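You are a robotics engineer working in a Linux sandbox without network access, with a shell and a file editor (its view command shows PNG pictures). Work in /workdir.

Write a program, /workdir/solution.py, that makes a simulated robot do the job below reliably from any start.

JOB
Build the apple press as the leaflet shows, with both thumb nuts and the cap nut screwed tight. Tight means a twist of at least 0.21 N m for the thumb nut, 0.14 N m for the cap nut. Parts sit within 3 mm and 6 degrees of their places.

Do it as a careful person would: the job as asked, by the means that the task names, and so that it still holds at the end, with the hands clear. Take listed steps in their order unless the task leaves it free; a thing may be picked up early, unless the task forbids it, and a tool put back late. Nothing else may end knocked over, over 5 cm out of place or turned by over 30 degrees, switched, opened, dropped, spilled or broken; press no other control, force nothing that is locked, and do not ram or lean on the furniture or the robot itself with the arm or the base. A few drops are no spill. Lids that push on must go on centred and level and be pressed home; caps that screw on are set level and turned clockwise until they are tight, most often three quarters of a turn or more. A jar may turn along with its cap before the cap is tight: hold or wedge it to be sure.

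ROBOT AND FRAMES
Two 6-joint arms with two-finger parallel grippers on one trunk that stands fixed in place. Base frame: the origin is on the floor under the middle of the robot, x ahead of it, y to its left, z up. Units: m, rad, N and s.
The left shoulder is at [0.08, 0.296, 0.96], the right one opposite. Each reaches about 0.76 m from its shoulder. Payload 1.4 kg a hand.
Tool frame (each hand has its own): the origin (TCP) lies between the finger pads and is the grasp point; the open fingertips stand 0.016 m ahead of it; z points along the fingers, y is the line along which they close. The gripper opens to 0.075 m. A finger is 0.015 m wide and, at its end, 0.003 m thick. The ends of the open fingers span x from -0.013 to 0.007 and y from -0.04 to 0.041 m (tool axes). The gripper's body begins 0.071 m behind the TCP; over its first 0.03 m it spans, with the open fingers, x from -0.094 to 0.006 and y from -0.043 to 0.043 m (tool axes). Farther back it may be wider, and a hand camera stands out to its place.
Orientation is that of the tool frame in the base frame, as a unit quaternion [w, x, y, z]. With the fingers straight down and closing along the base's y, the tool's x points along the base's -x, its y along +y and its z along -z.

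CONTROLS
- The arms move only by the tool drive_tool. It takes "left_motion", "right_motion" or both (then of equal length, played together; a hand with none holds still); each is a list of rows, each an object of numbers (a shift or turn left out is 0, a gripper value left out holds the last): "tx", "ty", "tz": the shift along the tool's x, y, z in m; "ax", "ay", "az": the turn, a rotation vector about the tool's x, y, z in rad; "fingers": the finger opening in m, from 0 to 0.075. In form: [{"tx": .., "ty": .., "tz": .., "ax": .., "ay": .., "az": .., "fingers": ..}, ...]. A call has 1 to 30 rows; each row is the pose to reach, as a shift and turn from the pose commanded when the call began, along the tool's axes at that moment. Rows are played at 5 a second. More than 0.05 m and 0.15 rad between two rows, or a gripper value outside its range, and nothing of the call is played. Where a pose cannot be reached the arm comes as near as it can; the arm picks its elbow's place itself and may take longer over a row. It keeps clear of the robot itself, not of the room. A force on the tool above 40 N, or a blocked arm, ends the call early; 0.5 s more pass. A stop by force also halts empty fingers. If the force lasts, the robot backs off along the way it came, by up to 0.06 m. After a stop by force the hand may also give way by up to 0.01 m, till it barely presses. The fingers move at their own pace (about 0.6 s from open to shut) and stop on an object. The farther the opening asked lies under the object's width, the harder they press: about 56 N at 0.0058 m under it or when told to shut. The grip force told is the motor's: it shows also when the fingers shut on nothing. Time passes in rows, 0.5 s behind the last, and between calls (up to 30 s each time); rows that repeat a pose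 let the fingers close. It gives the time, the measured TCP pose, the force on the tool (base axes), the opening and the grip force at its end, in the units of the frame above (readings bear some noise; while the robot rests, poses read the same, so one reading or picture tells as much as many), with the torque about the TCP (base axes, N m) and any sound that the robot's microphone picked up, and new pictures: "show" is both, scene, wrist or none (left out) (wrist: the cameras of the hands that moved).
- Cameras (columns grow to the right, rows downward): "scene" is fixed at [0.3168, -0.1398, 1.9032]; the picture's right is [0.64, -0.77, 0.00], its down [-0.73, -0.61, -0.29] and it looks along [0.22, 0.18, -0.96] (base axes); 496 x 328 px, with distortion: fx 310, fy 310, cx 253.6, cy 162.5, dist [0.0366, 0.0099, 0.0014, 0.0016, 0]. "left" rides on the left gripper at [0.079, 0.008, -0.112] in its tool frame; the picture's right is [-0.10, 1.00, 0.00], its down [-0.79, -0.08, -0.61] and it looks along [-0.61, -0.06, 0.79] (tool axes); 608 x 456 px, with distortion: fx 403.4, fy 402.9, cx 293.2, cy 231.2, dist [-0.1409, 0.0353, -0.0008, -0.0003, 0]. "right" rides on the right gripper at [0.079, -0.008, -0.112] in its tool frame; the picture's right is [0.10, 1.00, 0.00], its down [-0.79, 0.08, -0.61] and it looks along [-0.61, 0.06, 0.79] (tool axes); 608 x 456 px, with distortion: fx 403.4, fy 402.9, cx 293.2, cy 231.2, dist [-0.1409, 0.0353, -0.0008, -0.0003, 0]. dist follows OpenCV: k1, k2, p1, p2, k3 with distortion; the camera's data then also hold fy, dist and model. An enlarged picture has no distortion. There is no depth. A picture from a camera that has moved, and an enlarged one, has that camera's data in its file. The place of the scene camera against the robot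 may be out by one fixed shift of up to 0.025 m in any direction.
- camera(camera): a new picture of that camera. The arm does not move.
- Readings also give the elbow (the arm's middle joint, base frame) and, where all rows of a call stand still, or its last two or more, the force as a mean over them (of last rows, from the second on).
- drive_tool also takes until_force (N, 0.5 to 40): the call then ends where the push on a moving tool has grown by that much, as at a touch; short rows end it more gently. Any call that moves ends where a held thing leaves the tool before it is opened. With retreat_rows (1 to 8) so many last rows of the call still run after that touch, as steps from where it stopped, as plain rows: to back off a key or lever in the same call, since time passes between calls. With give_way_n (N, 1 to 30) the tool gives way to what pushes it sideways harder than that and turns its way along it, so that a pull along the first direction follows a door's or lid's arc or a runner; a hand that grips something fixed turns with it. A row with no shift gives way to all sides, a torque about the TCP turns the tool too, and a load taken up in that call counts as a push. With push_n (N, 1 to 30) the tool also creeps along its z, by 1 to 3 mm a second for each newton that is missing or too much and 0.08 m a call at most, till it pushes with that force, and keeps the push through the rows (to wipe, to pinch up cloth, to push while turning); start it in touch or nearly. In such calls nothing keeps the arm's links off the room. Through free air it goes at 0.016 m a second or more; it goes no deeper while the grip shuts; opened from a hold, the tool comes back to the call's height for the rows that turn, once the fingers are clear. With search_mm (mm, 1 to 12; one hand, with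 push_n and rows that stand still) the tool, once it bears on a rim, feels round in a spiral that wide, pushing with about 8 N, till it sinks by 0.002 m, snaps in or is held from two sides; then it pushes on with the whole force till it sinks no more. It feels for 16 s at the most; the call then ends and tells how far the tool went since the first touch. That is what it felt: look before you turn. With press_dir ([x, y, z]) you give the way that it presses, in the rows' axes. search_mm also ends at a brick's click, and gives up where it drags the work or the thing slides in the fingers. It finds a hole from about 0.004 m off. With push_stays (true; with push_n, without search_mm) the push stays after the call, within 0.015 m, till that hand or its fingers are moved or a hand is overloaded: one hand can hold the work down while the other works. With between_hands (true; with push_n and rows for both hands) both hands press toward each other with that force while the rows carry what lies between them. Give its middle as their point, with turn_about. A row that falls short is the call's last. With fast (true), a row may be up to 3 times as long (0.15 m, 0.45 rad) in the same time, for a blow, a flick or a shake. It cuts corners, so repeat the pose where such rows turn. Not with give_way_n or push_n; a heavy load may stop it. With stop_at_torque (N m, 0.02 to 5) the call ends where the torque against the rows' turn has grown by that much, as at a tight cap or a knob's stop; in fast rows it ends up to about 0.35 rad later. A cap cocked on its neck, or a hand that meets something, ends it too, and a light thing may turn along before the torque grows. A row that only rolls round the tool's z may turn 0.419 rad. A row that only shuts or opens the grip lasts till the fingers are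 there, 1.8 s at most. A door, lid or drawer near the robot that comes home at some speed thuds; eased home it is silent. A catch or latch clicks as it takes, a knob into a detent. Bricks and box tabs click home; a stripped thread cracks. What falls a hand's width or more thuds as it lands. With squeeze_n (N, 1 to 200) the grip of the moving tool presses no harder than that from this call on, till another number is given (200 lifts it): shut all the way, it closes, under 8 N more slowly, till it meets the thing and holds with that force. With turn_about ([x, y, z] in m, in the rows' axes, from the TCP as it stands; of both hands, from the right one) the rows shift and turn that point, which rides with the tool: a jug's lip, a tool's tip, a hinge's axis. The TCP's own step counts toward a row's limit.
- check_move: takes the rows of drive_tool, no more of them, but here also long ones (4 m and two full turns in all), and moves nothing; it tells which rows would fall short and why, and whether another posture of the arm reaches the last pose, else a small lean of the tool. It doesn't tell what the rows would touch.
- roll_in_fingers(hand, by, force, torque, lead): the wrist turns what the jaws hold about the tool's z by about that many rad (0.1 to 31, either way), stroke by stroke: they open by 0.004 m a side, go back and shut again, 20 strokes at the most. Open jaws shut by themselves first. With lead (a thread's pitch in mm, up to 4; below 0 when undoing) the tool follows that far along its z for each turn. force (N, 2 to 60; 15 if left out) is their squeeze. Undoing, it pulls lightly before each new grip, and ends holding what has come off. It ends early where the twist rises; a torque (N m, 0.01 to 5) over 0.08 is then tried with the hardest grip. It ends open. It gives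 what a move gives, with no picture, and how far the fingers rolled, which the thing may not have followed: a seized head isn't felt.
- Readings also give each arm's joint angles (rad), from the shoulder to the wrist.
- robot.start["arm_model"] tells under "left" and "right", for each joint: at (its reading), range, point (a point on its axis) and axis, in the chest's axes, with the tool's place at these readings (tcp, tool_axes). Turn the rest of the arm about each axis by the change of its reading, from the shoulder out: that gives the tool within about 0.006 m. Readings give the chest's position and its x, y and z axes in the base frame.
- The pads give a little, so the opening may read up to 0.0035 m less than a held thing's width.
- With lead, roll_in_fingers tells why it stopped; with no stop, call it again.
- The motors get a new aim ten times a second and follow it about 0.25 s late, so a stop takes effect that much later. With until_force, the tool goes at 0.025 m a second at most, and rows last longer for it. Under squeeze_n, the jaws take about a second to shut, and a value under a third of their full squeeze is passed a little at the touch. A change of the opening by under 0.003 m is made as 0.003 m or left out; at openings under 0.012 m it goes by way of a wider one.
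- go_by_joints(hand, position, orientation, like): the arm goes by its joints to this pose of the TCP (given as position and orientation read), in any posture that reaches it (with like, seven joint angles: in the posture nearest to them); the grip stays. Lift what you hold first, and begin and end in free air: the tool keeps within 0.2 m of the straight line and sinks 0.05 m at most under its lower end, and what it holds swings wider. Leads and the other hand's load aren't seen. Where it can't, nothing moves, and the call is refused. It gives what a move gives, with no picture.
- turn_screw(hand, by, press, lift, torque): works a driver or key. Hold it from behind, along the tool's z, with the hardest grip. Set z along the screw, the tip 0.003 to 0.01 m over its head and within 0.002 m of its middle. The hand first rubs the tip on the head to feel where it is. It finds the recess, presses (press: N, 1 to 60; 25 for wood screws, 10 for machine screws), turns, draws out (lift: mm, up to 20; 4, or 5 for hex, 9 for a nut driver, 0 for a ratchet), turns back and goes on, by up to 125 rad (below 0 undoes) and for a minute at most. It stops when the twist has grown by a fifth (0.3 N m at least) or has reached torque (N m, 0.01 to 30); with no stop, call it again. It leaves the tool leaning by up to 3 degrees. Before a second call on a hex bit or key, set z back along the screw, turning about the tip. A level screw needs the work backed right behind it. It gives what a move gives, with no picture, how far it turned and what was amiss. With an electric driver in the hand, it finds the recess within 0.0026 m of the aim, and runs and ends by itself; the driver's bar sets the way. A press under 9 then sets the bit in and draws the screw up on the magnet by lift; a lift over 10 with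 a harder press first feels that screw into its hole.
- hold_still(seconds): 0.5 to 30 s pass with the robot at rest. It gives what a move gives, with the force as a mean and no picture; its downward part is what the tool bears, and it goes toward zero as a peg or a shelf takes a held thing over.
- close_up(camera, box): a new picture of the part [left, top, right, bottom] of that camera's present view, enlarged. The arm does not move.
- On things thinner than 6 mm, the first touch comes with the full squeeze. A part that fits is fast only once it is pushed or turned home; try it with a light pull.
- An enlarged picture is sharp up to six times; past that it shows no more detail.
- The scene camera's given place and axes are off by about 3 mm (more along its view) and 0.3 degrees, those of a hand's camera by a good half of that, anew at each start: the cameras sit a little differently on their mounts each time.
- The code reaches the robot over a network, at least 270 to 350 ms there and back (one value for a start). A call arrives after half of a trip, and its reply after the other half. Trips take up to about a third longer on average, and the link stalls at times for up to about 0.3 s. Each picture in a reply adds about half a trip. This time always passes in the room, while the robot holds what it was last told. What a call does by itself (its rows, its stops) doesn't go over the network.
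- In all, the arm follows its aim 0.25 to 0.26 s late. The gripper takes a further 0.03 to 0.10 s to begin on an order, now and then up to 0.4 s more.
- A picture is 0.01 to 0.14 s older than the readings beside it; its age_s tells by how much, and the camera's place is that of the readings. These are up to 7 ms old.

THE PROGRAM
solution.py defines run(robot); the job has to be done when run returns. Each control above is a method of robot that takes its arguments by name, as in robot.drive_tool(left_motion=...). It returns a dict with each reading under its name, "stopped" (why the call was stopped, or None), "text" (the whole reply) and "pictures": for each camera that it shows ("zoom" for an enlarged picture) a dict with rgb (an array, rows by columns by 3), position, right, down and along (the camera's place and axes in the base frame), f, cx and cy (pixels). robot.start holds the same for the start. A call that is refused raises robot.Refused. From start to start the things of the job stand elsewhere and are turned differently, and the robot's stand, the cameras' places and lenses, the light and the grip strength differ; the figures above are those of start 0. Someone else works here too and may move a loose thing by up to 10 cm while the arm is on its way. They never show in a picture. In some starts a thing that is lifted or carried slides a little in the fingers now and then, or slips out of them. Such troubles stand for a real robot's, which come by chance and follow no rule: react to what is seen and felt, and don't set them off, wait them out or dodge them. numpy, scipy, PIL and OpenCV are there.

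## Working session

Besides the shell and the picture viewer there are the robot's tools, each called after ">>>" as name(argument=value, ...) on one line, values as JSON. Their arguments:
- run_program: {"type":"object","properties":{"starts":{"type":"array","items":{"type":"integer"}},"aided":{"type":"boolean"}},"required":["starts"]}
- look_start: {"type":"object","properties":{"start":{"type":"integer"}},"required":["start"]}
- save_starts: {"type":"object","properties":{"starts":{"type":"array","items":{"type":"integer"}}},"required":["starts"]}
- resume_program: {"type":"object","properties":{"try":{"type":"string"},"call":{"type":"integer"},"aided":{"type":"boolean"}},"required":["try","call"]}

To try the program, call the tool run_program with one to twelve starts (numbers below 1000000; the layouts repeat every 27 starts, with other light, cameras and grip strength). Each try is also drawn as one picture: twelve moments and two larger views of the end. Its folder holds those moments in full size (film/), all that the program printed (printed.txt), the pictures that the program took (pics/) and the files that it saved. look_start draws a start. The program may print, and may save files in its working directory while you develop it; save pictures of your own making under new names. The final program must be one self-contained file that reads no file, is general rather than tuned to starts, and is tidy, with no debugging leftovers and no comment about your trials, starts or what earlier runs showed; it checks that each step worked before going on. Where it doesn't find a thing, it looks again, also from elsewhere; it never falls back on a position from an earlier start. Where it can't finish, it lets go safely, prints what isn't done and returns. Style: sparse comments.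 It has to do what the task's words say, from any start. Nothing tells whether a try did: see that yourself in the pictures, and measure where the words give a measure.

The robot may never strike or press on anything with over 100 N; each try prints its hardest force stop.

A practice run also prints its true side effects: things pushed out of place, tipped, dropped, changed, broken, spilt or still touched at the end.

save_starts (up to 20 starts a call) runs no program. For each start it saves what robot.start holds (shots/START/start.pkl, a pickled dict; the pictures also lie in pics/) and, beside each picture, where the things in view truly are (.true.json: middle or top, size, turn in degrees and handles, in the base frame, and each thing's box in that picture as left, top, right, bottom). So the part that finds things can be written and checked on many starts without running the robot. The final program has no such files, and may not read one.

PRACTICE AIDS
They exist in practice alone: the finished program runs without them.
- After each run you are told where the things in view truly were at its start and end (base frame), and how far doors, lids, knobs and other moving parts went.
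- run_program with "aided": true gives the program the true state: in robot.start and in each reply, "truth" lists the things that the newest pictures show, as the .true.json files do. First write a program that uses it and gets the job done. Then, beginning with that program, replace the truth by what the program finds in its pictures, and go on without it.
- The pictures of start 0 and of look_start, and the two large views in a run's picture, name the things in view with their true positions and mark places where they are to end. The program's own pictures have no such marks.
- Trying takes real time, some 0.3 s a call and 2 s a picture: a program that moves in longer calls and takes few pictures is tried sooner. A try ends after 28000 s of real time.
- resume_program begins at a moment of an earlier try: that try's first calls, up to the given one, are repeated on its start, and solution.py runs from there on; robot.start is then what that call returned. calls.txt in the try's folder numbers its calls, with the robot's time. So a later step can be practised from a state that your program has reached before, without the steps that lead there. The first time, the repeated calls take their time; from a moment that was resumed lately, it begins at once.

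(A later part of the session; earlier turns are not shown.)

```bash
cd /workdir && cat dev/kin.py dev/base.py dev/geo.py
```

```text
import numpy as np
from scipy.spatial.transform import Rotation as Rot

def rv(v):
    v=np.asarray(v,float); a=np.linalg.norm(v)
    if a<1e-12: return np.eye(3)
    k=v/a; K=np.array([[0,-k[2],k[1]],[k[2],0,-k[0]],[-k[1],k[0],0]])
    return np.eye(3)+np.sin(a)*K+(1-np.cos(a))*K@K
def logr(R): return Rot.from_matrix(R).as_rotvec()
def T_of(R,p):
    T=np.eye(4);T[:3,:3]=R;T[:3,3]=p;return T
def Rz(a): return rv([0,0,a])
def Ry(a): return rv([0,a,0])
DOWN=np.diag([-1.,1,-1])
def tool_R(az,pitch,roll=0):
    return Rz(az)@Ry(-pitch)@DOWN@Rz(roll)
IDX=[0,1,3,4,5,6]
class Kin:
    def __init__(s,m,chest):
        s.q0=np.array(m['at'])[IDX]; s.lim=np.array(m['range'])[IDX]
        s.pt=np.array(m['point'])[IDX]+chest; s.ax=np.array(m['axis'])[IDX]
        s.ax/=np.linalg.norm(s.ax,axis=1)[:,None]
        u,_,v=np.linalg.svd(np.array(m['tool_axes']).T)
        s.T0=T_of(u@v,np.array(m['tcp'])+chest)
    def fk(s,q,jac=False):
        R=np.eye(3);t=np.zeros(3);A=[];P=[]
        for i in range(6):
            A.append(R@s.ax[i]);P.append(R@s.pt[i]+t)
            r=rv(s.ax[i]*(q[i]-s.q0[i])); t=t+R@(s.pt[i]-r@s.pt[i]); R=R@r
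        T=T_of(R,t)@s.T0
        if not jac: return T
        A=np.array(A);P=np.array(P)
        return T,np.vstack([np.cross(A,T[:3,3]-P).T,A.T]),P
    def ik(s,T,q=None,n=60,margin=0.0):
        q=s.q0.copy() if q is None else q.copy()
        W=np.array([1,1,1,.3,.3,.3])
        for _ in range(n):
            F,J,_=s.fk(q,True)
            e=np.r_[T[:3,3]-F[:3,3],logr(T[:3,:3]@F[:3,:3].T)]*W
            if np.abs(e).max()<1e-5: break
            J=J*W[:,None]
            d=np.linalg.solve(J.T@J+(1e-5+0.05*e@e)*np.eye(6),J.T@e)
            d*=min(1,0.4/np.abs(d).max())
            q=np.clip(q+d,s.lim[:,0]+margin,s.lim[:,1]-margin)
        return q,np.linalg.norm(e)
import pickle, time
import cv2
np.set_printoptions(precision=4,suppress=True,linewidth=160)
def quat_R(q): return Rot.from_quat([q[1],q[2],q[3],q[0]]).as_matrix()
def R_quat(R):
    x,y,z,w=Rot.from_matrix(R).as_quat(); return [w,x,y,z]
inv=np.linalg.inv
class Bot:
    def __init__(s,robot):
        s.robot=robot; s.st=dict(robot.start); s.log=[]; s.n=0
        s.kin={h:Kin(robot.start['arm_model'][h],np.array(robot.start['chest position'])) for h in ('left','right')} if 'arm_model' in robot.start else None
        s.cmd={h:s.pose(h) for h in ('left','right')}
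    def call(s,name,**kw):
        t=time.time(); r=getattr(s.robot,name)(**kw); s.st.update(r); s.n+=1
        s.log.append((name,kw,{k:(v if k!='pictures' else {c:{a:(b if a!='rgb' else cv2.imencode('.png',b)[1]) for a,b in p.items()} for c,p in v.items()}) for k,v in r.items()},time.time()-t))
        return r
    def pose(s,h): return T_of(quat_R(s.st[h+'_orientation']),s.st[h+'_position'])
    def q(s,h): return np.array(s.st[h+'_joint angles'])[IDX]
    def rows(s,h,Ts,fingers=None):
        out=[]
        for T in Ts:
            D=inv(s.cmd[h])@T; a=logr(D[:3,:3])
            r=dict(zip(('tx','ty','tz','ax','ay','az'),map(float,np.r_[D[:3,3],a])))
            if fingers is not None: r['fingers']=fingers
            out.append(r)
        return out
    def play(s,h,Ts,fingers=None,**kw):
        for i in range(0,len(Ts),30):
            part=Ts[i:i+30]
            r=s.call('drive_tool',**{h+'_motion':s.rows(h,part,fingers)},**kw)
            s.cmd[h]=part[-1]
            if r['stopped']:
                print('STOP',r['stopped']); s.cmd[h]=s.pose(h); break
        return r
    def line(s,h,T,step=0.03,turn=0.1,**kw):
        A=s.cmd[h]; d=T[:3,3]-A[:3,3]; a=logr(T[:3,:3]@A[:3,:3].T)
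        n=int(max(np.linalg.norm(d)/step,np.linalg.norm(a)/turn))+1
        return s.play(h,[T_of(rv(a*k/n)@A[:3,:3],A[:3,3]+d*k/n) for k in range(1,n+1)],**kw)
    def err(s,h,T):
        P=s.pose(h); return np.r_[(P[:3,3]-T[:3,3])*1000,np.degrees(logr(P[:3,:3]@T[:3,:3].T))]
    def save(s): pickle.dump(s.log,open('log.pkl','wb'))

def project(pic,P):
    P=np.asarray(P,float)-pic['position']
    x=P@pic['right']; y=P@pic['down']; z=P@pic['along']
    x,y=x/z,y/z
    if 'dist' in pic:
        k1,k2,p1,p2,k3=pic['dist']; r2=x*x+y*y; g=1+r2*(k1+r2*(k2+r2*k3))
        x,y=x*g+2*p1*x*y+p2*(r2+2*x*x),y*g+p1*(r2+2*y*y)+2*p2*x*y
    return np.stack([pic['f']*x+pic['cx'],pic.get('fy',pic['f'])*y+pic['cy']],-1)
import cv2
from scipy.spatial import ConvexHull

def ngon(r,n=16,cx=0,cy=0,phase=0):
    a=phase+np.arange(n)*2*np.pi/n
    return np.c_[cx+r*np.cos(a),cy+r*np.sin(a)]
def octagon(flat): return ngon(flat/np.cos(np.pi/8),8,phase=np.pi/8)
def rect(hx,hy,cx=0,cy=0): return np.array([[cx+hx,cy+hy],[cx-hx,cy+hy],[cx-hx,cy-hy],[cx+hx,cy-hy]])
def at(poly,z): return np.c_[poly,np.full(len(poly),z)]
def turned(poly,a): return poly@Rz(a)[:2,:2].T
def apply(T,P): return P@T[:3,:3].T+T[:3,3]

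class Shape:
    """Edges and convex solids of a part, given in mm and kept in m."""
    def __init__(s): s.segs=[]; s.circles=[]; s.cones=[]; s.hulls=[]; s._pl=None; s.torus=None
    def edge(s,a,b): s.segs.append(np.array([a,b],float)/1000)
    def loop(s,poly,z):
        P=at(poly,z)
        for a,b in zip(P,np.roll(P,-1,0)): s.edge(a,b)
    def ribs(s,p0,z0,p1,z1):
        for a,b in zip(at(p0,z0),at(p1,z1)): s.edge(a,b)
    def solid(s,*P): s.hulls.append(np.vstack(P)/1000)
    def prism(s,p0,z0,z1,p1=None,loops=(1,1),ribs=True):
        p1=p0 if p1 is None else p1
        s.solid(at(p0,z0),at(p1,z1))
        if loops[0]: s.loop(p0,z0)
        if loops[1]: s.loop(p1,z1)
        if ribs: s.ribs(p0,z0,p1,z1)
    def circle(s,r,z,cx=0,cy=0): s.circles.append(np.array([cx,cy,z,r])/1000)
    def cylinder(s,r,z0,z1,cx=0,cy=0,r1=None,loops=(1,1),solid=True):
        r1=r if r1 is None else r1
        s.cones.append(np.array([cx,cy,z0,r,z1,r1])/1000)
        if solid: s.solid(at(ngon(r,16,cx,cy),z0),at(ngon(r1,16,cx,cy),z1))
        if loops[0]: s.circle(r,z0,cx,cy)
        if loops[1]: s.circle(r1,z1,cx,cy)
    def tube(s,outer,inner,z0,z1,skip=()):
        for k in range(len(outer)):
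            if k in skip: continue
            q=np.array([outer[k-1],outer[k],inner[k],inner[k-1]]); s.solid(at(q,z0),at(q,z1))
    @property
    def planes(s):
        if s._pl is None:
            s._pl=[]
            for H in s.hulls:
                E=np.unique(np.round(ConvexHull(H).equations,7),axis=0)
                c=(H.min(0)+H.max(0))/2
                s._pl.append((E,c,np.linalg.norm(H-c,axis=1).max()))
        return s._pl
    def sample(s,eye,step,counts=None):
        P=[];D=[];N=[]
        def count(length):
            n=counts[len(N)] if counts else max(1,int(length/step)); N.append(n); return n
        def seg(a,b):
            L=np.linalg.norm(b-a); n=count(L); t=((np.arange(n)+.5)/n)[:,None]
            P.append(a+t*(b-a)); D.append(np.tile((b-a)/L,(n,1)))
        for a,b in s.segs: seg(a,b)
        for cx,cy,z,r in s.circles:
            n=max(count(2*np.pi*r),6); a=np.arange(n)*2*np.pi/n
            P.append(np.c_[cx+r*np.cos(a),cy+r*np.sin(a),np.full(n,z)]); D.append(np.c_[-np.sin(a),np.cos(a),0*a])
        for cx,cy,z0,r0,z1,r1 in s.cones:
            d=np.hypot(eye[0]-cx,eye[1]-cy); k=(r0+(r1-r0)*(eye[2]-z0)/(z1-z0))/d
            for sg in (-1,1):
                if abs(k)>=1: N.append(0); continue
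                a=np.arctan2(eye[1]-cy,eye[0]-cx)+sg*np.arccos(k); u=np.array([np.cos(a),np.sin(a),0])
                seg(np.array([cx,cy,z0])+r0*u,np.array([cx,cy,z1])+r1*u)
        if s.torus:
            R,r,z=s.torus; n=count(2*np.pi*R); a=np.arange(n)*2*np.pi/n
            u=np.c_[np.cos(a),np.sin(a),0*a]; C=R*u+[0,0,z]; v=eye-C
            vu=(v*u).sum(1); b=np.arctan2(v[:,2],vu); d=np.arccos(r/np.hypot(vu,v[:,2]))
            for sg in (-1,1):
                Q=C+r*(np.cos(b+sg*d)[:,None]*u+np.sin(b+sg*d)[:,None]*[0,0,1])
                P.append(Q); D.append(np.c_[-np.sin(a),np.cos(a),0*a])
        return np.vstack(P),np.vstack(D),N
    def hides(s,P,eye,grow=-0.0003):
        out=np.zeros(len(P),bool); V=eye-P; VV=(V*V).sum(1)
        for E,c,r in s.planes:
            t=np.clip(((c-P)*V).sum(1)/VV,0,1)
            i=np.nonzero(~out&(np.linalg.norm(P+t[:,None]*V-c,axis=1)<r+abs(grow)))[0]
            if not len(i): continue
            a=P[i]@E[:,:3].T+E[:,3]-grow; b=V[i]@E[:,:3].T
            b=np.where(np.abs(b)<1e-9,1e-9,b); t=-a/b
            lo=np.where(b<0,t,0).max(1); hi=np.where(b>0,t,1).min(1)
            out[i]=np.maximum(lo,0)<np.minimum(hi,1)
        return out

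class View:
    def __init__(s,pic):
        rgb=pic['rgb'] if pic['rgb'].ndim==3 else cv2.imdecode(pic['rgb'],1)
        s._maps={}; s.rgb=rgb; s.h,s.w=rgb.shape[:2]
        u,_,v=np.linalg.svd(np.c_[pic['right'],pic['down'],pic['along']])
        s.T=T_of(u@v,pic['position'])
        s.f=np.array([pic['f'],pic.get('fy',pic['f'])]); s.c=np.array([pic['cx'],pic['cy']])+PIXEL_SHIFT
        s.dist=np.array(pic.get('dist',np.zeros(5)),float)
        s.img=cv2.GaussianBlur(np.sqrt(rgb.astype(np.float32)+4)*16,(0,0),0.7)
    def pixels(s,C):
        z=np.maximum(C[...,2],1e-3); x=C[...,0]/z; y=C[...,1]/z
        k1,k2,p1,p2,k3=s.dist; r2=np.minimum(x*x+y*y,1.5); g=1+r2*(k1+r2*(k2+r2*k3))
        return np.stack([x*g+2*p1*x*y+p2*(r2+2*x*x),y*g+p1*(r2+2*y*y)+2*p2*x*y],-1)*s.f+s.c
    def rays(s,uv):
        K=np.array([[s.f[0],0,s.c[0]],[0,s.f[1],s.c[1]],[0,0,1]])
        p=cv2.undistortPointsIter(np.array(uv,float).reshape(-1,1,2),K,s.dist,None,None,(3,30,1e-9)).reshape(-1,2)
        return np.c_[p,np.ones(len(p))]
    def inside(s,uv,m=3): return (uv[...,0]>m)&(uv[...,0]<s.w-1-m)&(uv[...,1]>m)&(uv[...,1]<s.h-1-m)
    def maps(s,shrink):
        """Edge strength for each of eight directions, at 1/shrink of the size."""
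        if shrink not in s._maps:
            im=s.img if shrink==1 else cv2.resize(cv2.GaussianBlur(s.img,(0,0),.4*shrink),None,fx=1/shrink,fy=1/shrink,interpolation=cv2.INTER_LINEAR)
            gx=cv2.Sobel(im,-1,1,0,scale=1/8); gy=cv2.Sobel(im,-1,0,1,scale=1/8)
            xx,xy,yy=(gx*gx).sum(2),(gx*gy).sum(2),(gy*gy).sum(2); g=xx+yy+1e-6; M=[]
            for a in np.arange(8)*np.pi/8:
                c,n=np.cos(a),np.sin(a); e=g/(g+25)*((c*c*xx+2*c*n*xy+n*n*yy)/g)**4
                e=e.astype(np.float32); e=cv2.GaussianBlur(e,(0,0),.8)
                M.append(e-.7*cv2.blur(e,(11,11)))
            s._maps[shrink]=np.array(M)
        return s._maps[shrink]
    def slide(s,uv,n,reach,shrink=1):
        """Mean edge strength under the outline for every shift within reach."""
        M=s.maps(shrink); r=int(np.ceil(reach/shrink)); H,W=M.shape[1:]; S=np.zeros((2*r+1,2*r+1),np.float32)
        k=np.round(np.arctan2(n[:,1],n[:,0])/(np.pi/8)).astype(int)%8; q=np.round((uv+.5)/shrink-.5).astype(int)
        for (x,y),j in zip(q,k):
            x0,x1,y0,y1=max(x-r,0),min(x+r+1,W),max(y-r,0),min(y+r+1,H)
            if x0<x1 and y0<y1: S[y0-y+r:y1-y+r,x0-x+r:x1-x+r]+=M[j,y0:y1,x0:x1]
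        return S/max(len(uv),1),(np.arange(2*r+1)-r)*shrink
    def peaks(s,uv,n,reach):
        """Sub-pixel edge positions along the normals n, and their strengths."""
        k=np.arange(-reach-2,reach+3,dtype=np.float32); t=np.c_[-n[:,1],n[:,0]]; prof=0
        for o in (-1.5,0,1.5):
            m=((uv+o*t)[:,None]+n[:,None]*k[None,:,None]).astype(np.float32)
            prof=prof+cv2.remap(s.img,m[...,0],m[...,1],cv2.INTER_LINEAR,borderMode=cv2.BORDER_REPLICATE)/3
        g=np.linalg.norm(prof[:,2:]-prof[:,:-2],axis=2)/2
        a,b,c=g[:,:-2],g[:,1:-1],g[:,2:]
        top=(b>a)&(b>=c)
        pos=k[2:-2]+np.where(top,0.5*(a-c)/np.minimum(a-2*b+c,-1e-6),0)
        return pos,np.where(top,b,0)
PIXEL_SHIFT=-0.5
```

```bash
cd /workdir && cat dev/parts.py dev/dv.py tmp/sheet.py
```

```text
def make_stand(floor=39.7,rim=53.3,under=33,R=84.2,Ri=81.5,boss=45.7,boss_z=57.2,top=43.1,top_z=61,post=99.1,post_r=8,shoulder=184,stud=4.85,tip=212,
               spout=112.2,spout_w=13,spout_z=47,ear_w=15.5,ear_z=47.4,ear_0=33.6,ear_x=113.9,d1=10.5,d2=21,d3=31.5,dot=1.85,leg_w=8.2,leg_r=117,leg_z=9,leg_z0=31):
    s=Shape()
    s.cylinder(R,under,rim,solid=False)
    s.solid(at(ngon(R,24),under),at(ngon(R,24),floor))
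    s.tube(ngon(R,24),ngon(Ri,24),floor,rim,skip=(18,19))
    s.prism(octagon(boss),floor,boss_z); s.prism(octagon(boss),boss_z,top_z,octagon(top),loops=(0,1),ribs=False)
    s.circle(dot,top_z)
    for r,n in ((d1,6),(d2,12),(d3,18)):
        for x,y in ngon(r,n): s.circle(dot,top_z,x,y)
    for x in (-post,post):
        s.cylinder(post_r,ear_z,shoulder,x,loops=(0,1)); s.cylinder(stud,shoulder,tip-2,x,loops=(0,0)); s.circle(stud-1.2,tip,x)
        s.prism(rect((ear_x-R)/2,ear_w,np.sign(x)*(ear_x+R)/2),ear_0,ear_z)
    s.prism(rect(spout_w,(spout-R)/2,0,-(spout+R)/2),under,spout_z,loops=(1,0))
    for k in range(4):
        leg=np.array([[80,-leg_w,leg_z0],[leg_r,-leg_w,leg_z],[leg_r,leg_w,leg_z],[80,leg_w,leg_z0]])@Rz((k+.5)*np.pi/2).T
        for i in range(3): s.edge(leg[i],leg[i+1])
        s.solid(leg,leg-[0,0,9])
    return s
def make_ring(out=67.5,inn=46.5,h=20,wo=2.5,wi=2.5,pw=18.2):
    s=Shape()
    s.tube(octagon(out),octagon(inn),0,h)
    for f in (out,inn): s.loop(octagon(f),0); s.loop(octagon(f),h); s.ribs(octagon(f),0,octagon(f),h)
    for k in range(8): s.loop(turned(rect((out-wo-inn-wi)/2,pw,(out-wo+inn+wi)/2),k*np.pi/4),h)
    return s
def make_hoop(out=64,inn=61,h=26):
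    s=Shape()
    s.tube(octagon(out),octagon(inn),0,h)
    for f in (out,inn): s.loop(octagon(f),0); s.loop(octagon(f),h)
    return s
def make_stave(t=7,w=17.5,sh=96,tt=3.5,tw=17.5,ch=107,ct=1.8,cw=15.5,h=110):
    s=Shape()
    s.prism(rect(t,w),0,sh); s.prism(rect(tt,tw),sh,ch,loops=(0,1)); s.prism(rect(tt,tw),ch,h,rect(ct,cw),loops=(0,1))
    return s
def make_plate(R=47,h=14,stem=11,cap=62,cr=11.5,top=69):
    s=Shape()
    s.cylinder(R,0,h); s.cylinder(stem,h,cap,loops=(0,0)); s.cylinder(cr,cap,top-1,loops=(1,1))
    return s
def make_beam(L=115,w=15,h=20,hole=100,hr=6,hub=20,hub0=-3,hub1=23,sr=8,s0=-35,s1=50,sq=5,sq1=63,st=4,top=72):
    s=Shape()
    s.prism(rect(L,w),0,h)
    for x in (-hole,hole): s.circle(hr,h,x)
    s.cylinder(hub,hub0,hub1); s.cylinder(sr,s0,s1,loops=(0,0)); s.prism(rect(sq,sq),s1,sq1-2,loops=(0,1)); s.cylinder(st,sq1-2,top-1,loops=(0,0)); s.circle(st-1,top)
    return s
def make_wheel(R=47.5,r=6,z=7,hub=15,h=14,sq=5.3,sw=4,sz=7):
    s=Shape()
    s.torus=(R/1000,r/1000,z/1000)
    s.tube(ngon(R+r*.7,16),ngon(R-r*.6,16),z-r*.6,z+r*.6)
    s.cylinder(hub,0,h-1); s.loop(rect(sq,sq),h)
    for k in range(4):
        for y in (-sw,sw): s.edge(*at(turned(np.array([[hub+1,y],[R-r-1,y]]),k*np.pi/2),sz))
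    return s
def make_nut(R=14.3,z0=3,z1=16,top=13,h=17,hole=5):
    s=Shape()
    s.cylinder(R,z0,z1,loops=(1,0)); s.circle(top,h); s.circle(hole,h)
    return s
def make_cap(R=13.5,z0=2,z1=15,r2=11,z2=18):
    s=Shape()
    s.cylinder(R,z0,z1); s.cylinder(r2,z1,z2,loops=(0,1))
    return s
def make_rack(L=100,w=62,h=10,px=50,py=35,ox=12,oy=23,top=26):
    s=Shape()
    s.prism(rect(L,w),0,h)
    for i in range(4):
        for j in (-1,1): s.prism(rect(ox,oy,(i-1.5)*px,j*py),h,top,loops=(0,1))
    return s
def make_fingers(opening=75,tx=7.4,tb=-4.4,tz=11.4,tt=2.1,ty=-.85,kx=8.2,kz=-15.4,kt=6.3,rx=8.6,rz=-48,rt=19.6,ry=1.6,bx=-39.9,bz=-27,by=1):
    s=Shape()
    for sg in (-1,1):
        F=lambda *P: (np.array(P,float)+[0,opening/2,0])*[1,sg,1]
        s.edge(*F((tx,ty,tz),(rx,ry,rz))); s.edge(*F((tx,tt,tz),(kx,kt,kz))); s.edge(*F((kx,kt,kz),(rx,rt,rz)))
        s.edge(*F((tb,ty,tz),(bx,by,bz))); s.edge(*F((tx,ty,tz),(tb,ty,tz))); s.edge(*F((tx,ty,tz),(tx,tt,tz)))
        s.solid(F((tx,ty,tz),(tx,tt,tz),(tb,ty,tz),(tb,tt,tz),(kx,kt,kz),(kx,1,kz),(-29,0,kz),(-29,kt-2,kz)))
        s.solid(F((kx,kt,kz),(kx,1,kz),(-29,0,kz),(-29,kt-2,kz),(rx,ry,rz),(rx,rt,rz),(bx-20,by,rz),(bx-20,rt,rz)))
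        s.solid(F((9,0,rz),(9,20,rz),(-94,0,rz),(-94,22,rz),(9,0,-66),(9,26,-66),(-94,0,-66),(-94,26,-66)))
    s.solid(at(rect(51,45,-43),-58),at(rect(51,45,-43),-85))
    return s
import sys,pickle,glob,os,json,inspect
for _f in ('kin','base','geo','parts'): exec(open(f'/workdir/dev/{_f}.py').read())
def load(run):
    run=glob.glob(f'/workdir/runs/{run}*')[0]
    L=pickle.load(open(run+'/log.pkl','rb')); st={}; out=[]
    for i,l in enumerate(L):
        st={**st,**l[2]}
        for c,p in l[2].get('pictures',{}).items():
            v=View(p); v.cam=l[1].get('camera',c); v.st=st; v.call=i+1; out.append(v)
    return out
def visible(v,sh,T,px=5,others=(),counts=None):
    eye=inv(T)[:3,3]; P,D,N=sh.sample(eye,px*np.linalg.norm(eye)/v.f[0],counts)
    C=apply(T,P); uv=v.pixels(C); ok=v.inside(uv)&(C[:,2]>0.02)
    i=np.nonzero(ok)[0]; ok[i]=~sh.hides(P[i],eye)
    for o,To in others:
        i=np.nonzero(ok)[0]; ok[i]=~o.hides(apply(inv(To),C[i]),inv(To)[:3,3],0)
    t=v.pixels(apply(T,P+1e-4*D))-uv; t/=np.linalg.norm(t,axis=1)[:,None]+1e-12
    return P,uv,np.c_[t[:,1],-t[:,0]],ok,N
def overlay(v,items,sc=1.5,gam=0.7):
    im=(255*(v.rgb[:,:,::-1]/255.)**gam).astype(np.uint8); im=cv2.resize(im,None,fx=sc,fy=sc,interpolation=cv2.INTER_CUBIC)
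    for sh,T in items:
        P,uv,n,ok,_=visible(v,sh,T,4,[(a,b) for a,b in items if b is not T])
        for u in uv[ok]: cv2.circle(im,tuple(np.round(((u+.5)*sc-.5)*16).astype(int)),12,(0,255,0),-1,cv2.LINE_AA,4)
    return im
def sheet(I,cols,name='tmp/s.png'):
    H=max(i.shape[0] for i in I);W=max(i.shape[1] for i in I)
    I=[cv2.copyMakeBorder(i,0,H-i.shape[0],0,W-i.shape[1],0) for i in I]
    while len(I)%cols: I.append(I[0]*0)
    cv2.imwrite('/workdir/'+name,np.vstack([np.hstack(I[i:i+cols]) for i in range(0,len(I),cols)]))
def dT(x): return T_of(rv(x[3:]),x[:3])
def pnp(v,pts,uv):
    r=v.rays(uv)[:,:2]; ok,a,t=cv2.solvePnP(np.array(pts,float)/1000,np.ascontiguousarray(r),np.eye(3),None,flags=cv2.SOLVEPNP_SQPNP)
    return T_of(rv(a.ravel()),t.ravel())
def fit_dims(make,views,Ts,free,par,sched=(12,8,5,3,2,1.5,1.2),wp=0.3,others=None,extra=None,group=None,pw=(1e3,30)):
    """views share the shape parameters; each has a free pose."""
    par={**{k:p.default for k,p in inspect.signature(make).parameters.items()},**par}; Ts=list(Ts); group=group or list(range(len(views))); nv=len(Ts); T0=list(Ts); nf=len(free); p0=dict(par)
    for sig in sched:
        sh=make(**par); shs=[make(**{**par,k:par[k]+0.05}) for k in free]; Js=[];pos=[];st=[]
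        for m,v in enumerate(views):
            j=group[m]; T=Ts[j]
            if extra: sh=make(**{**par,**extra[m]}); shs=[make(**{**par,**extra[m],k:par[k]+0.05}) for k in free]
            P,uv,n,ok,N=visible(v,sh,T,5,others[m] if others else ()); J=np.zeros((len(P),nf+6*nv)); eye=inv(T)[:3,3]
            for k,s2 in enumerate(shs): J[:,k]=((v.pixels(apply(T,s2.sample(eye,1,N)[0]))-uv)*n).sum(1)/0.05
            for k in range(6): J[:,nf+6*j+k]=((v.pixels(apply(T@dT(np.eye(6)[k]*1e-5),P))-uv)*n).sum(1)/1e-5
            a,b=v.peaks(uv[ok],n[ok],int(sig*3+1)); Js.append(J[ok]);pos.append(a);st.append(b)
        J=np.vstack(Js);pos=np.vstack(pos);st=np.vstack(st); a=st**2/(st**2+36.)*(st>1.5)
        L=np.r_[np.full(nf,wp),np.tile([pw[0]]*3+[pw[1]]*3,nv)]; x=np.zeros(J.shape[1]); off=np.r_[[par[k]-p0[k] for k in free],np.zeros(6*nv)]
        if pw[0]>1e4: off[nf:]=np.concatenate([np.r_[(inv(a_)@b_)[:3,3],logr((inv(a_)@b_)[:3,:3])] for a_,b_ in zip(T0,Ts)])
        for it in range(8):
            w=a*np.exp(-.5*((pos-(J@x)[:,None])/sig)**2); W=w.sum(1); r=(w*pos).sum(1)/(W+1e-9); W=W/(W+.15)/sig**2
            H=(J.T*W)@J+np.diag(L); x=np.linalg.solve(H,(J.T*W)@r-L*off)
        for k,key in enumerate(free): par[key]+=x[k]
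        Ts=[T@dT(x[nf+6*j:nf+6*j+6]) for j,T in enumerate(Ts)]
    sd=np.sqrt(np.diag(inv(H)))
    if free: print(' '.join(f'{k}={par[k]:.2f}({sd[i]:.2f})' for i,k in enumerate(free)),'inl',round(float((W*sig**2).mean()),2))
    return par,Ts
def planar(x,y,z,yaw): return T_of(Rz(np.radians(yaw)),[x,y,z])

def tool(v,h=None):
    h=h or v.cam; return T_of(quat_R(v.st[h+'_orientation']),v.st[h+'_position'])

_F={}
def fingers_of(v):
    if v.cam=='scene': return []
    w=round(1000*v.st[v.cam+'_grip_width'])
    if w not in _F: _F[w]=make_fingers(w)
    return [(_F[w],inv(v.T)@tool(v))]
def coarse(v,sh,T,reach,shrink=2,yaws=(0,),scales=(1,)):
    best=(-9,)
    for y in yaws:
      for sc in scales:
        T1=T@T_of(Rz(np.radians(y)),0); T1[:3,3]*=sc
        P,uv,n,ok,_=visible(v,sh,T1,2*shrink)
        if ok.sum()<5: continue
        S,ax=v.slide(uv[ok],n[ok],reach,shrink); j,i=np.unravel_index(S.argmax(),S.shape)
        if S.max()>best[0]:
            m=uv[ok].mean(0); a,b=v.rays([m,m+[ax[i],ax[j]]]); a/=np.linalg.norm(a); b/=np.linalg.norm(b); c=np.cross(a,b)
            best=(S.max(),T_of(rv(c*np.arcsin(np.linalg.norm(c))/(np.linalg.norm(c)+1e-12)),0)@T1)
    return best[1]
import sys,cv2,numpy as np,glob,os,pickle
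run=glob.glob(f'runs/{sys.argv[1]}*')[0] if not os.path.isdir(sys.argv[1]) else sys.argv[1]
L=pickle.load(open(run+'/log.pkl','rb'))
P=[(i,c,p) for i,l in enumerate(L) for c,p in l[2].get('pictures',{}).items()]
if len(sys.argv)==2:
    print([(k,i,c,round(p['f'])) for k,(i,c,p) in enumerate(P)]); sys.exit()
ids=[]
for part in sys.argv[2].split(','):
    if '-' in part: a,b=part.split('-'); ids+=range(int(a),int(b)+1)
    else: ids.append(int(part))
cols=int(sys.argv[3]) if len(sys.argv)>3 else 3
sc=float(sys.argv[4]) if len(sys.argv)>4 else 1
gam=float(sys.argv[5]) if len(sys.argv)>5 else 0.8
I=[]
for k in ids:
    if k>=len(P): continue
    i,c,p=P[k]
    im=cv2.imdecode(p['rgb'],1)[:,:,::-1]; o=np.zeros((456,608,3),np.uint8); o[:im.shape[0],:im.shape[1]]=im[:456,:608]
    o=(255*(o/255.)**gam).astype(np.uint8)
    o=cv2.resize(o,None,fx=sc,fy=sc,interpolation=cv2.INTER_AREA if sc<1 else cv2.INTER_CUBIC)
    cv2.putText(o,f'{k} c{i+1} {c}',(4,16),0,0.55,(0,255,255),1)
    I.append(o)
while len(I)%cols: I.append(I[0]*0)
cv2.imwrite('tmp/s.png',np.vstack([np.hstack(I[i:i+cols]) for i in range(0,len(I),cols)]))
```

View /workdir/start0/pics/000_scene.png

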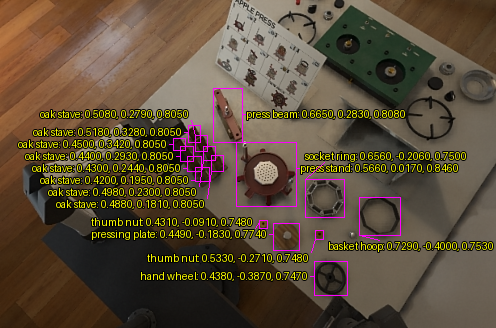

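```bash
cd /workdir && ls start0/pics pics shots/0 shots/0/pics; cat shots/0/pics/*scene*.true.json | head -c 6000; python tmp/sheet.py 007; python tmp/sheet.py 007 1-9 3 0.8
```

```text
pics:

shots/0:
pics
start.pkl

shots/0/pics:
000_left.json
000_left.png
000_left.true.json
000_right.json
000_right.png
000_right.true.json
000_scene.json
000_scene.png
000_scene.true.json

start0/pics:
000_left.json
000_left.png
000_right.json
000_right.png
000_scene.json
000_scene.png
{"time_s": 0.0, "things": [{"name": "press stand", "centre": [0.566, 0.017, 0.846], "size": [0.228, 0.2, 0.212], "yaw": -90.0, "tilt": 0, "foot_top_z": [0.74, 0.952], "box": [236, 142, 296, 206]}, {"name": "socket ring", "centre": [0.656, -0.206, 0.75], "size": [0.135, 0.135, 0.02], "yaw": -86.0, "tilt": 0, "foot_top_z": [0.74, 0.76], "box": [305, 179, 344, 217]}, {"name": "oak stave", "centre": [0.45, 0.342, 0.805], "size": [0.014, 0.035, 0.11], "yaw": -102.0, "tilt": 0, "foot_top_z": [0.75, 0.86], "box": [173, 138, 185, 150]}, {"name": "oak stave", "centre": [0.518, 0.328, 0.805], "size": [0.014, 0.035, 0.11], "yaw": -102.0, "tilt": 0, "foot_top_z": [0.75, 0.86], "box": [188, 125, 200, 142]}, {"name": "oak stave", "centre": [0.44, 0.293, 0.805], "size": [0.014, 0.035, 0.11], "yaw": -102.0, "tilt": 0, "foot_top_z": [0.75, 0.86], "box": [180, 146, 193, 161]}, {"name": "oak stave", "centre": [0.508, 0.279, 0.805], "size": [0.014, 0.035, 0.11], "yaw": -102.0, "tilt": 0, "foot_top_z": [0.75, 0.86], "box": [195, 135, 207, 151]}, {"name": "oak stave", "centre": [0.498, 0.23, 0.805], "size": [0.014, 0.035, 0.11], "yaw": -102.0, "tilt": 0, "foot_top_z": [0.75, 0.86], "box": [203, 146, 215, 160]}, {"name": "oak stave", "centre": [0.43, 0.244, 0.805], "size": [0.014, 0.035, 0.11], "yaw": -102.0, "tilt": 0, "foot_top_z":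 [0.75, 0.86], "box": [187, 156, 201, 171]}, {"name": "oak stave", "centre": [0.42, 0.195, 0.805], "size": [0.014, 0.035, 0.11], "yaw": -102.0, "tilt": 0, "foot_top_z": [0.75, 0.86], "box": [195, 167, 209, 181]}, {"name": "oak stave", "centre": [0.488, 0.181, 0.805], "size": [0.014, 0.035, 0.11], "yaw": -102.0, "tilt": 0, "foot_top_z": [0.75, 0.86], "box": [211, 155, 223, 171]}, {"name": "basket hoop", "centre": [0.729, -0.4, 0.753], "size": [0.128, 0.128, 0.026], "yaw": -85.0, "tilt": 0, "foot_top_z": [0.74, 0.766], "box": [359, 197, 400, 235]}, {"name": "pressing plate", "centre": [0.449, -0.183, 0.774], "size": [0.094, 0.094, 0.069], "yaw": -94.0, "tilt": 0, "foot_top_z": [0.74, 0.809], "box": [273, 223, 299, 250]}, {"name": "press beam", "centre": [0.665, 0.283, 0.808], "size": [0.23, 0.04, 0.107], "yaw": -116.0, "tilt": 0, "foot_top_z": [0.755, 0.862], "box": [213, 88, 242, 142]}, {"name": "hand wheel", "centre": [0.438, -0.387, 0.747], "size": [0.107, 0.107, 0.014], "yaw": -75.0, "tilt": 0, "foot_top_z": [0.74, 0.754], "box": [314, 261, 347, 295]}, {"name": "thumb nut", "centre": [0.431, -0.091, 0.748], "size": [0.029, 0.029, 0.017], "yaw": -86.0, "tilt": 0, "foot_top_z": [0.74, 0.757], "box": [259, 220, 267, 228]}, {"name": "thumb nut", "centre": [0.533, -0.271, 0.748], "size": [0.029, 0.029, 0.017], "yaw": -58.0, "tilt": 0, "foot_top_z": [0.74, 0.757], "box": [315, 230, 323, 239]}]}[(0, 1, 'left', 403), (1, 3, 'left', 403), (2, 4, 'zoom', 1398), (3, 5, 'zoom', 1342), (4, 6, 'zoom', 1361), (5, 7, 'zoom', 1705), (6, 9, 'left', 403), (7, 10, 'zoom', 1565), (8, 11, 'zoom', 1484), (9, 12, 'zoom', 1578), (10, 13, 'zoom', 1575), (11, 15, 'left', 403), (12, 16, 'zoom', 1590), (13, 17, 'zoom', 2330), (14, 19, 'left', 403), (15, 20, 'zoom', 1418), (16, 21, 'zoom', 705), (17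, 22, 'zoom', 1398), (18, 24, 'left', 403), (19, 25, 'zoom', 1569), (20, 26, 'zoom', 2200), (21, 27, 'zoom', 2344), (22, 28, 'zoom', 760), (23, 30, 'left', 403), (24, 32, 'left', 403), (25, 33, 'zoom', 574), (26, 34, 'zoom', 1200), (27, 36, 'right', 403), (28, 37, 'zoom', 1244), (29, 38, 'zoom', 2100), (30, 40, 'right', 403), (31, 42, 'right', 403), (32, 43, 'zoom', 1072), (33, 44, 'zoom', 1993), (34, 45, 'zoom', 2291), (35, 46, 'zoom', 2275), (36, 47, 'zoom', 2353), (37, 49, 'right', 403), (38, 50, 'zoom', 1054), (39, 51, 'zoom', 2228), (40, 53, 'right', 403), (41, 54, 'zoom', 986), (42, 55, 'zoom', 2356), (43, 56, 'zoom', 2236), (44, 58, 'right', 403), (45, 59, 'zoom', 1062), (46, 60, 'zoom', 2186)]
```

View /workdir/tmp/s.png

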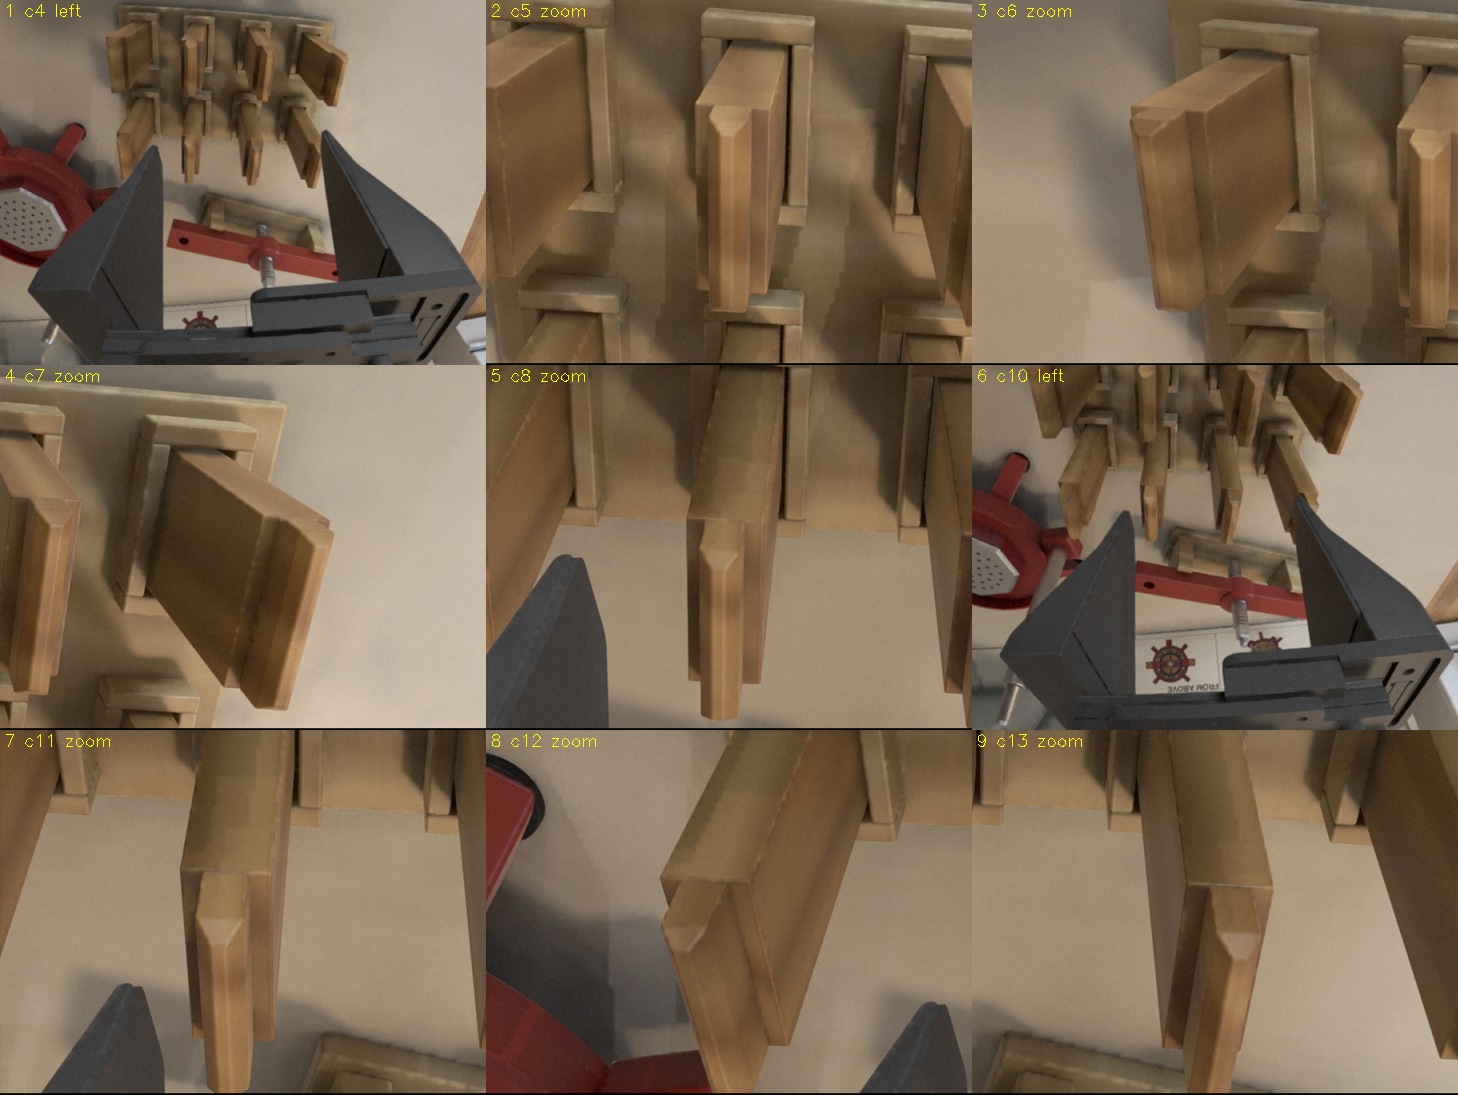

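```bash
cd /workdir && python tmp/sheet.py 007 28,29,32,33,34,35,36,38,39,41,42,45 4 0.72 && cp tmp/s.png tmp/s1.png && python tmp/sheet.py 007 10,17,18,19,20,21,22,43,46 3 0.72
```

```text
(no output)
```

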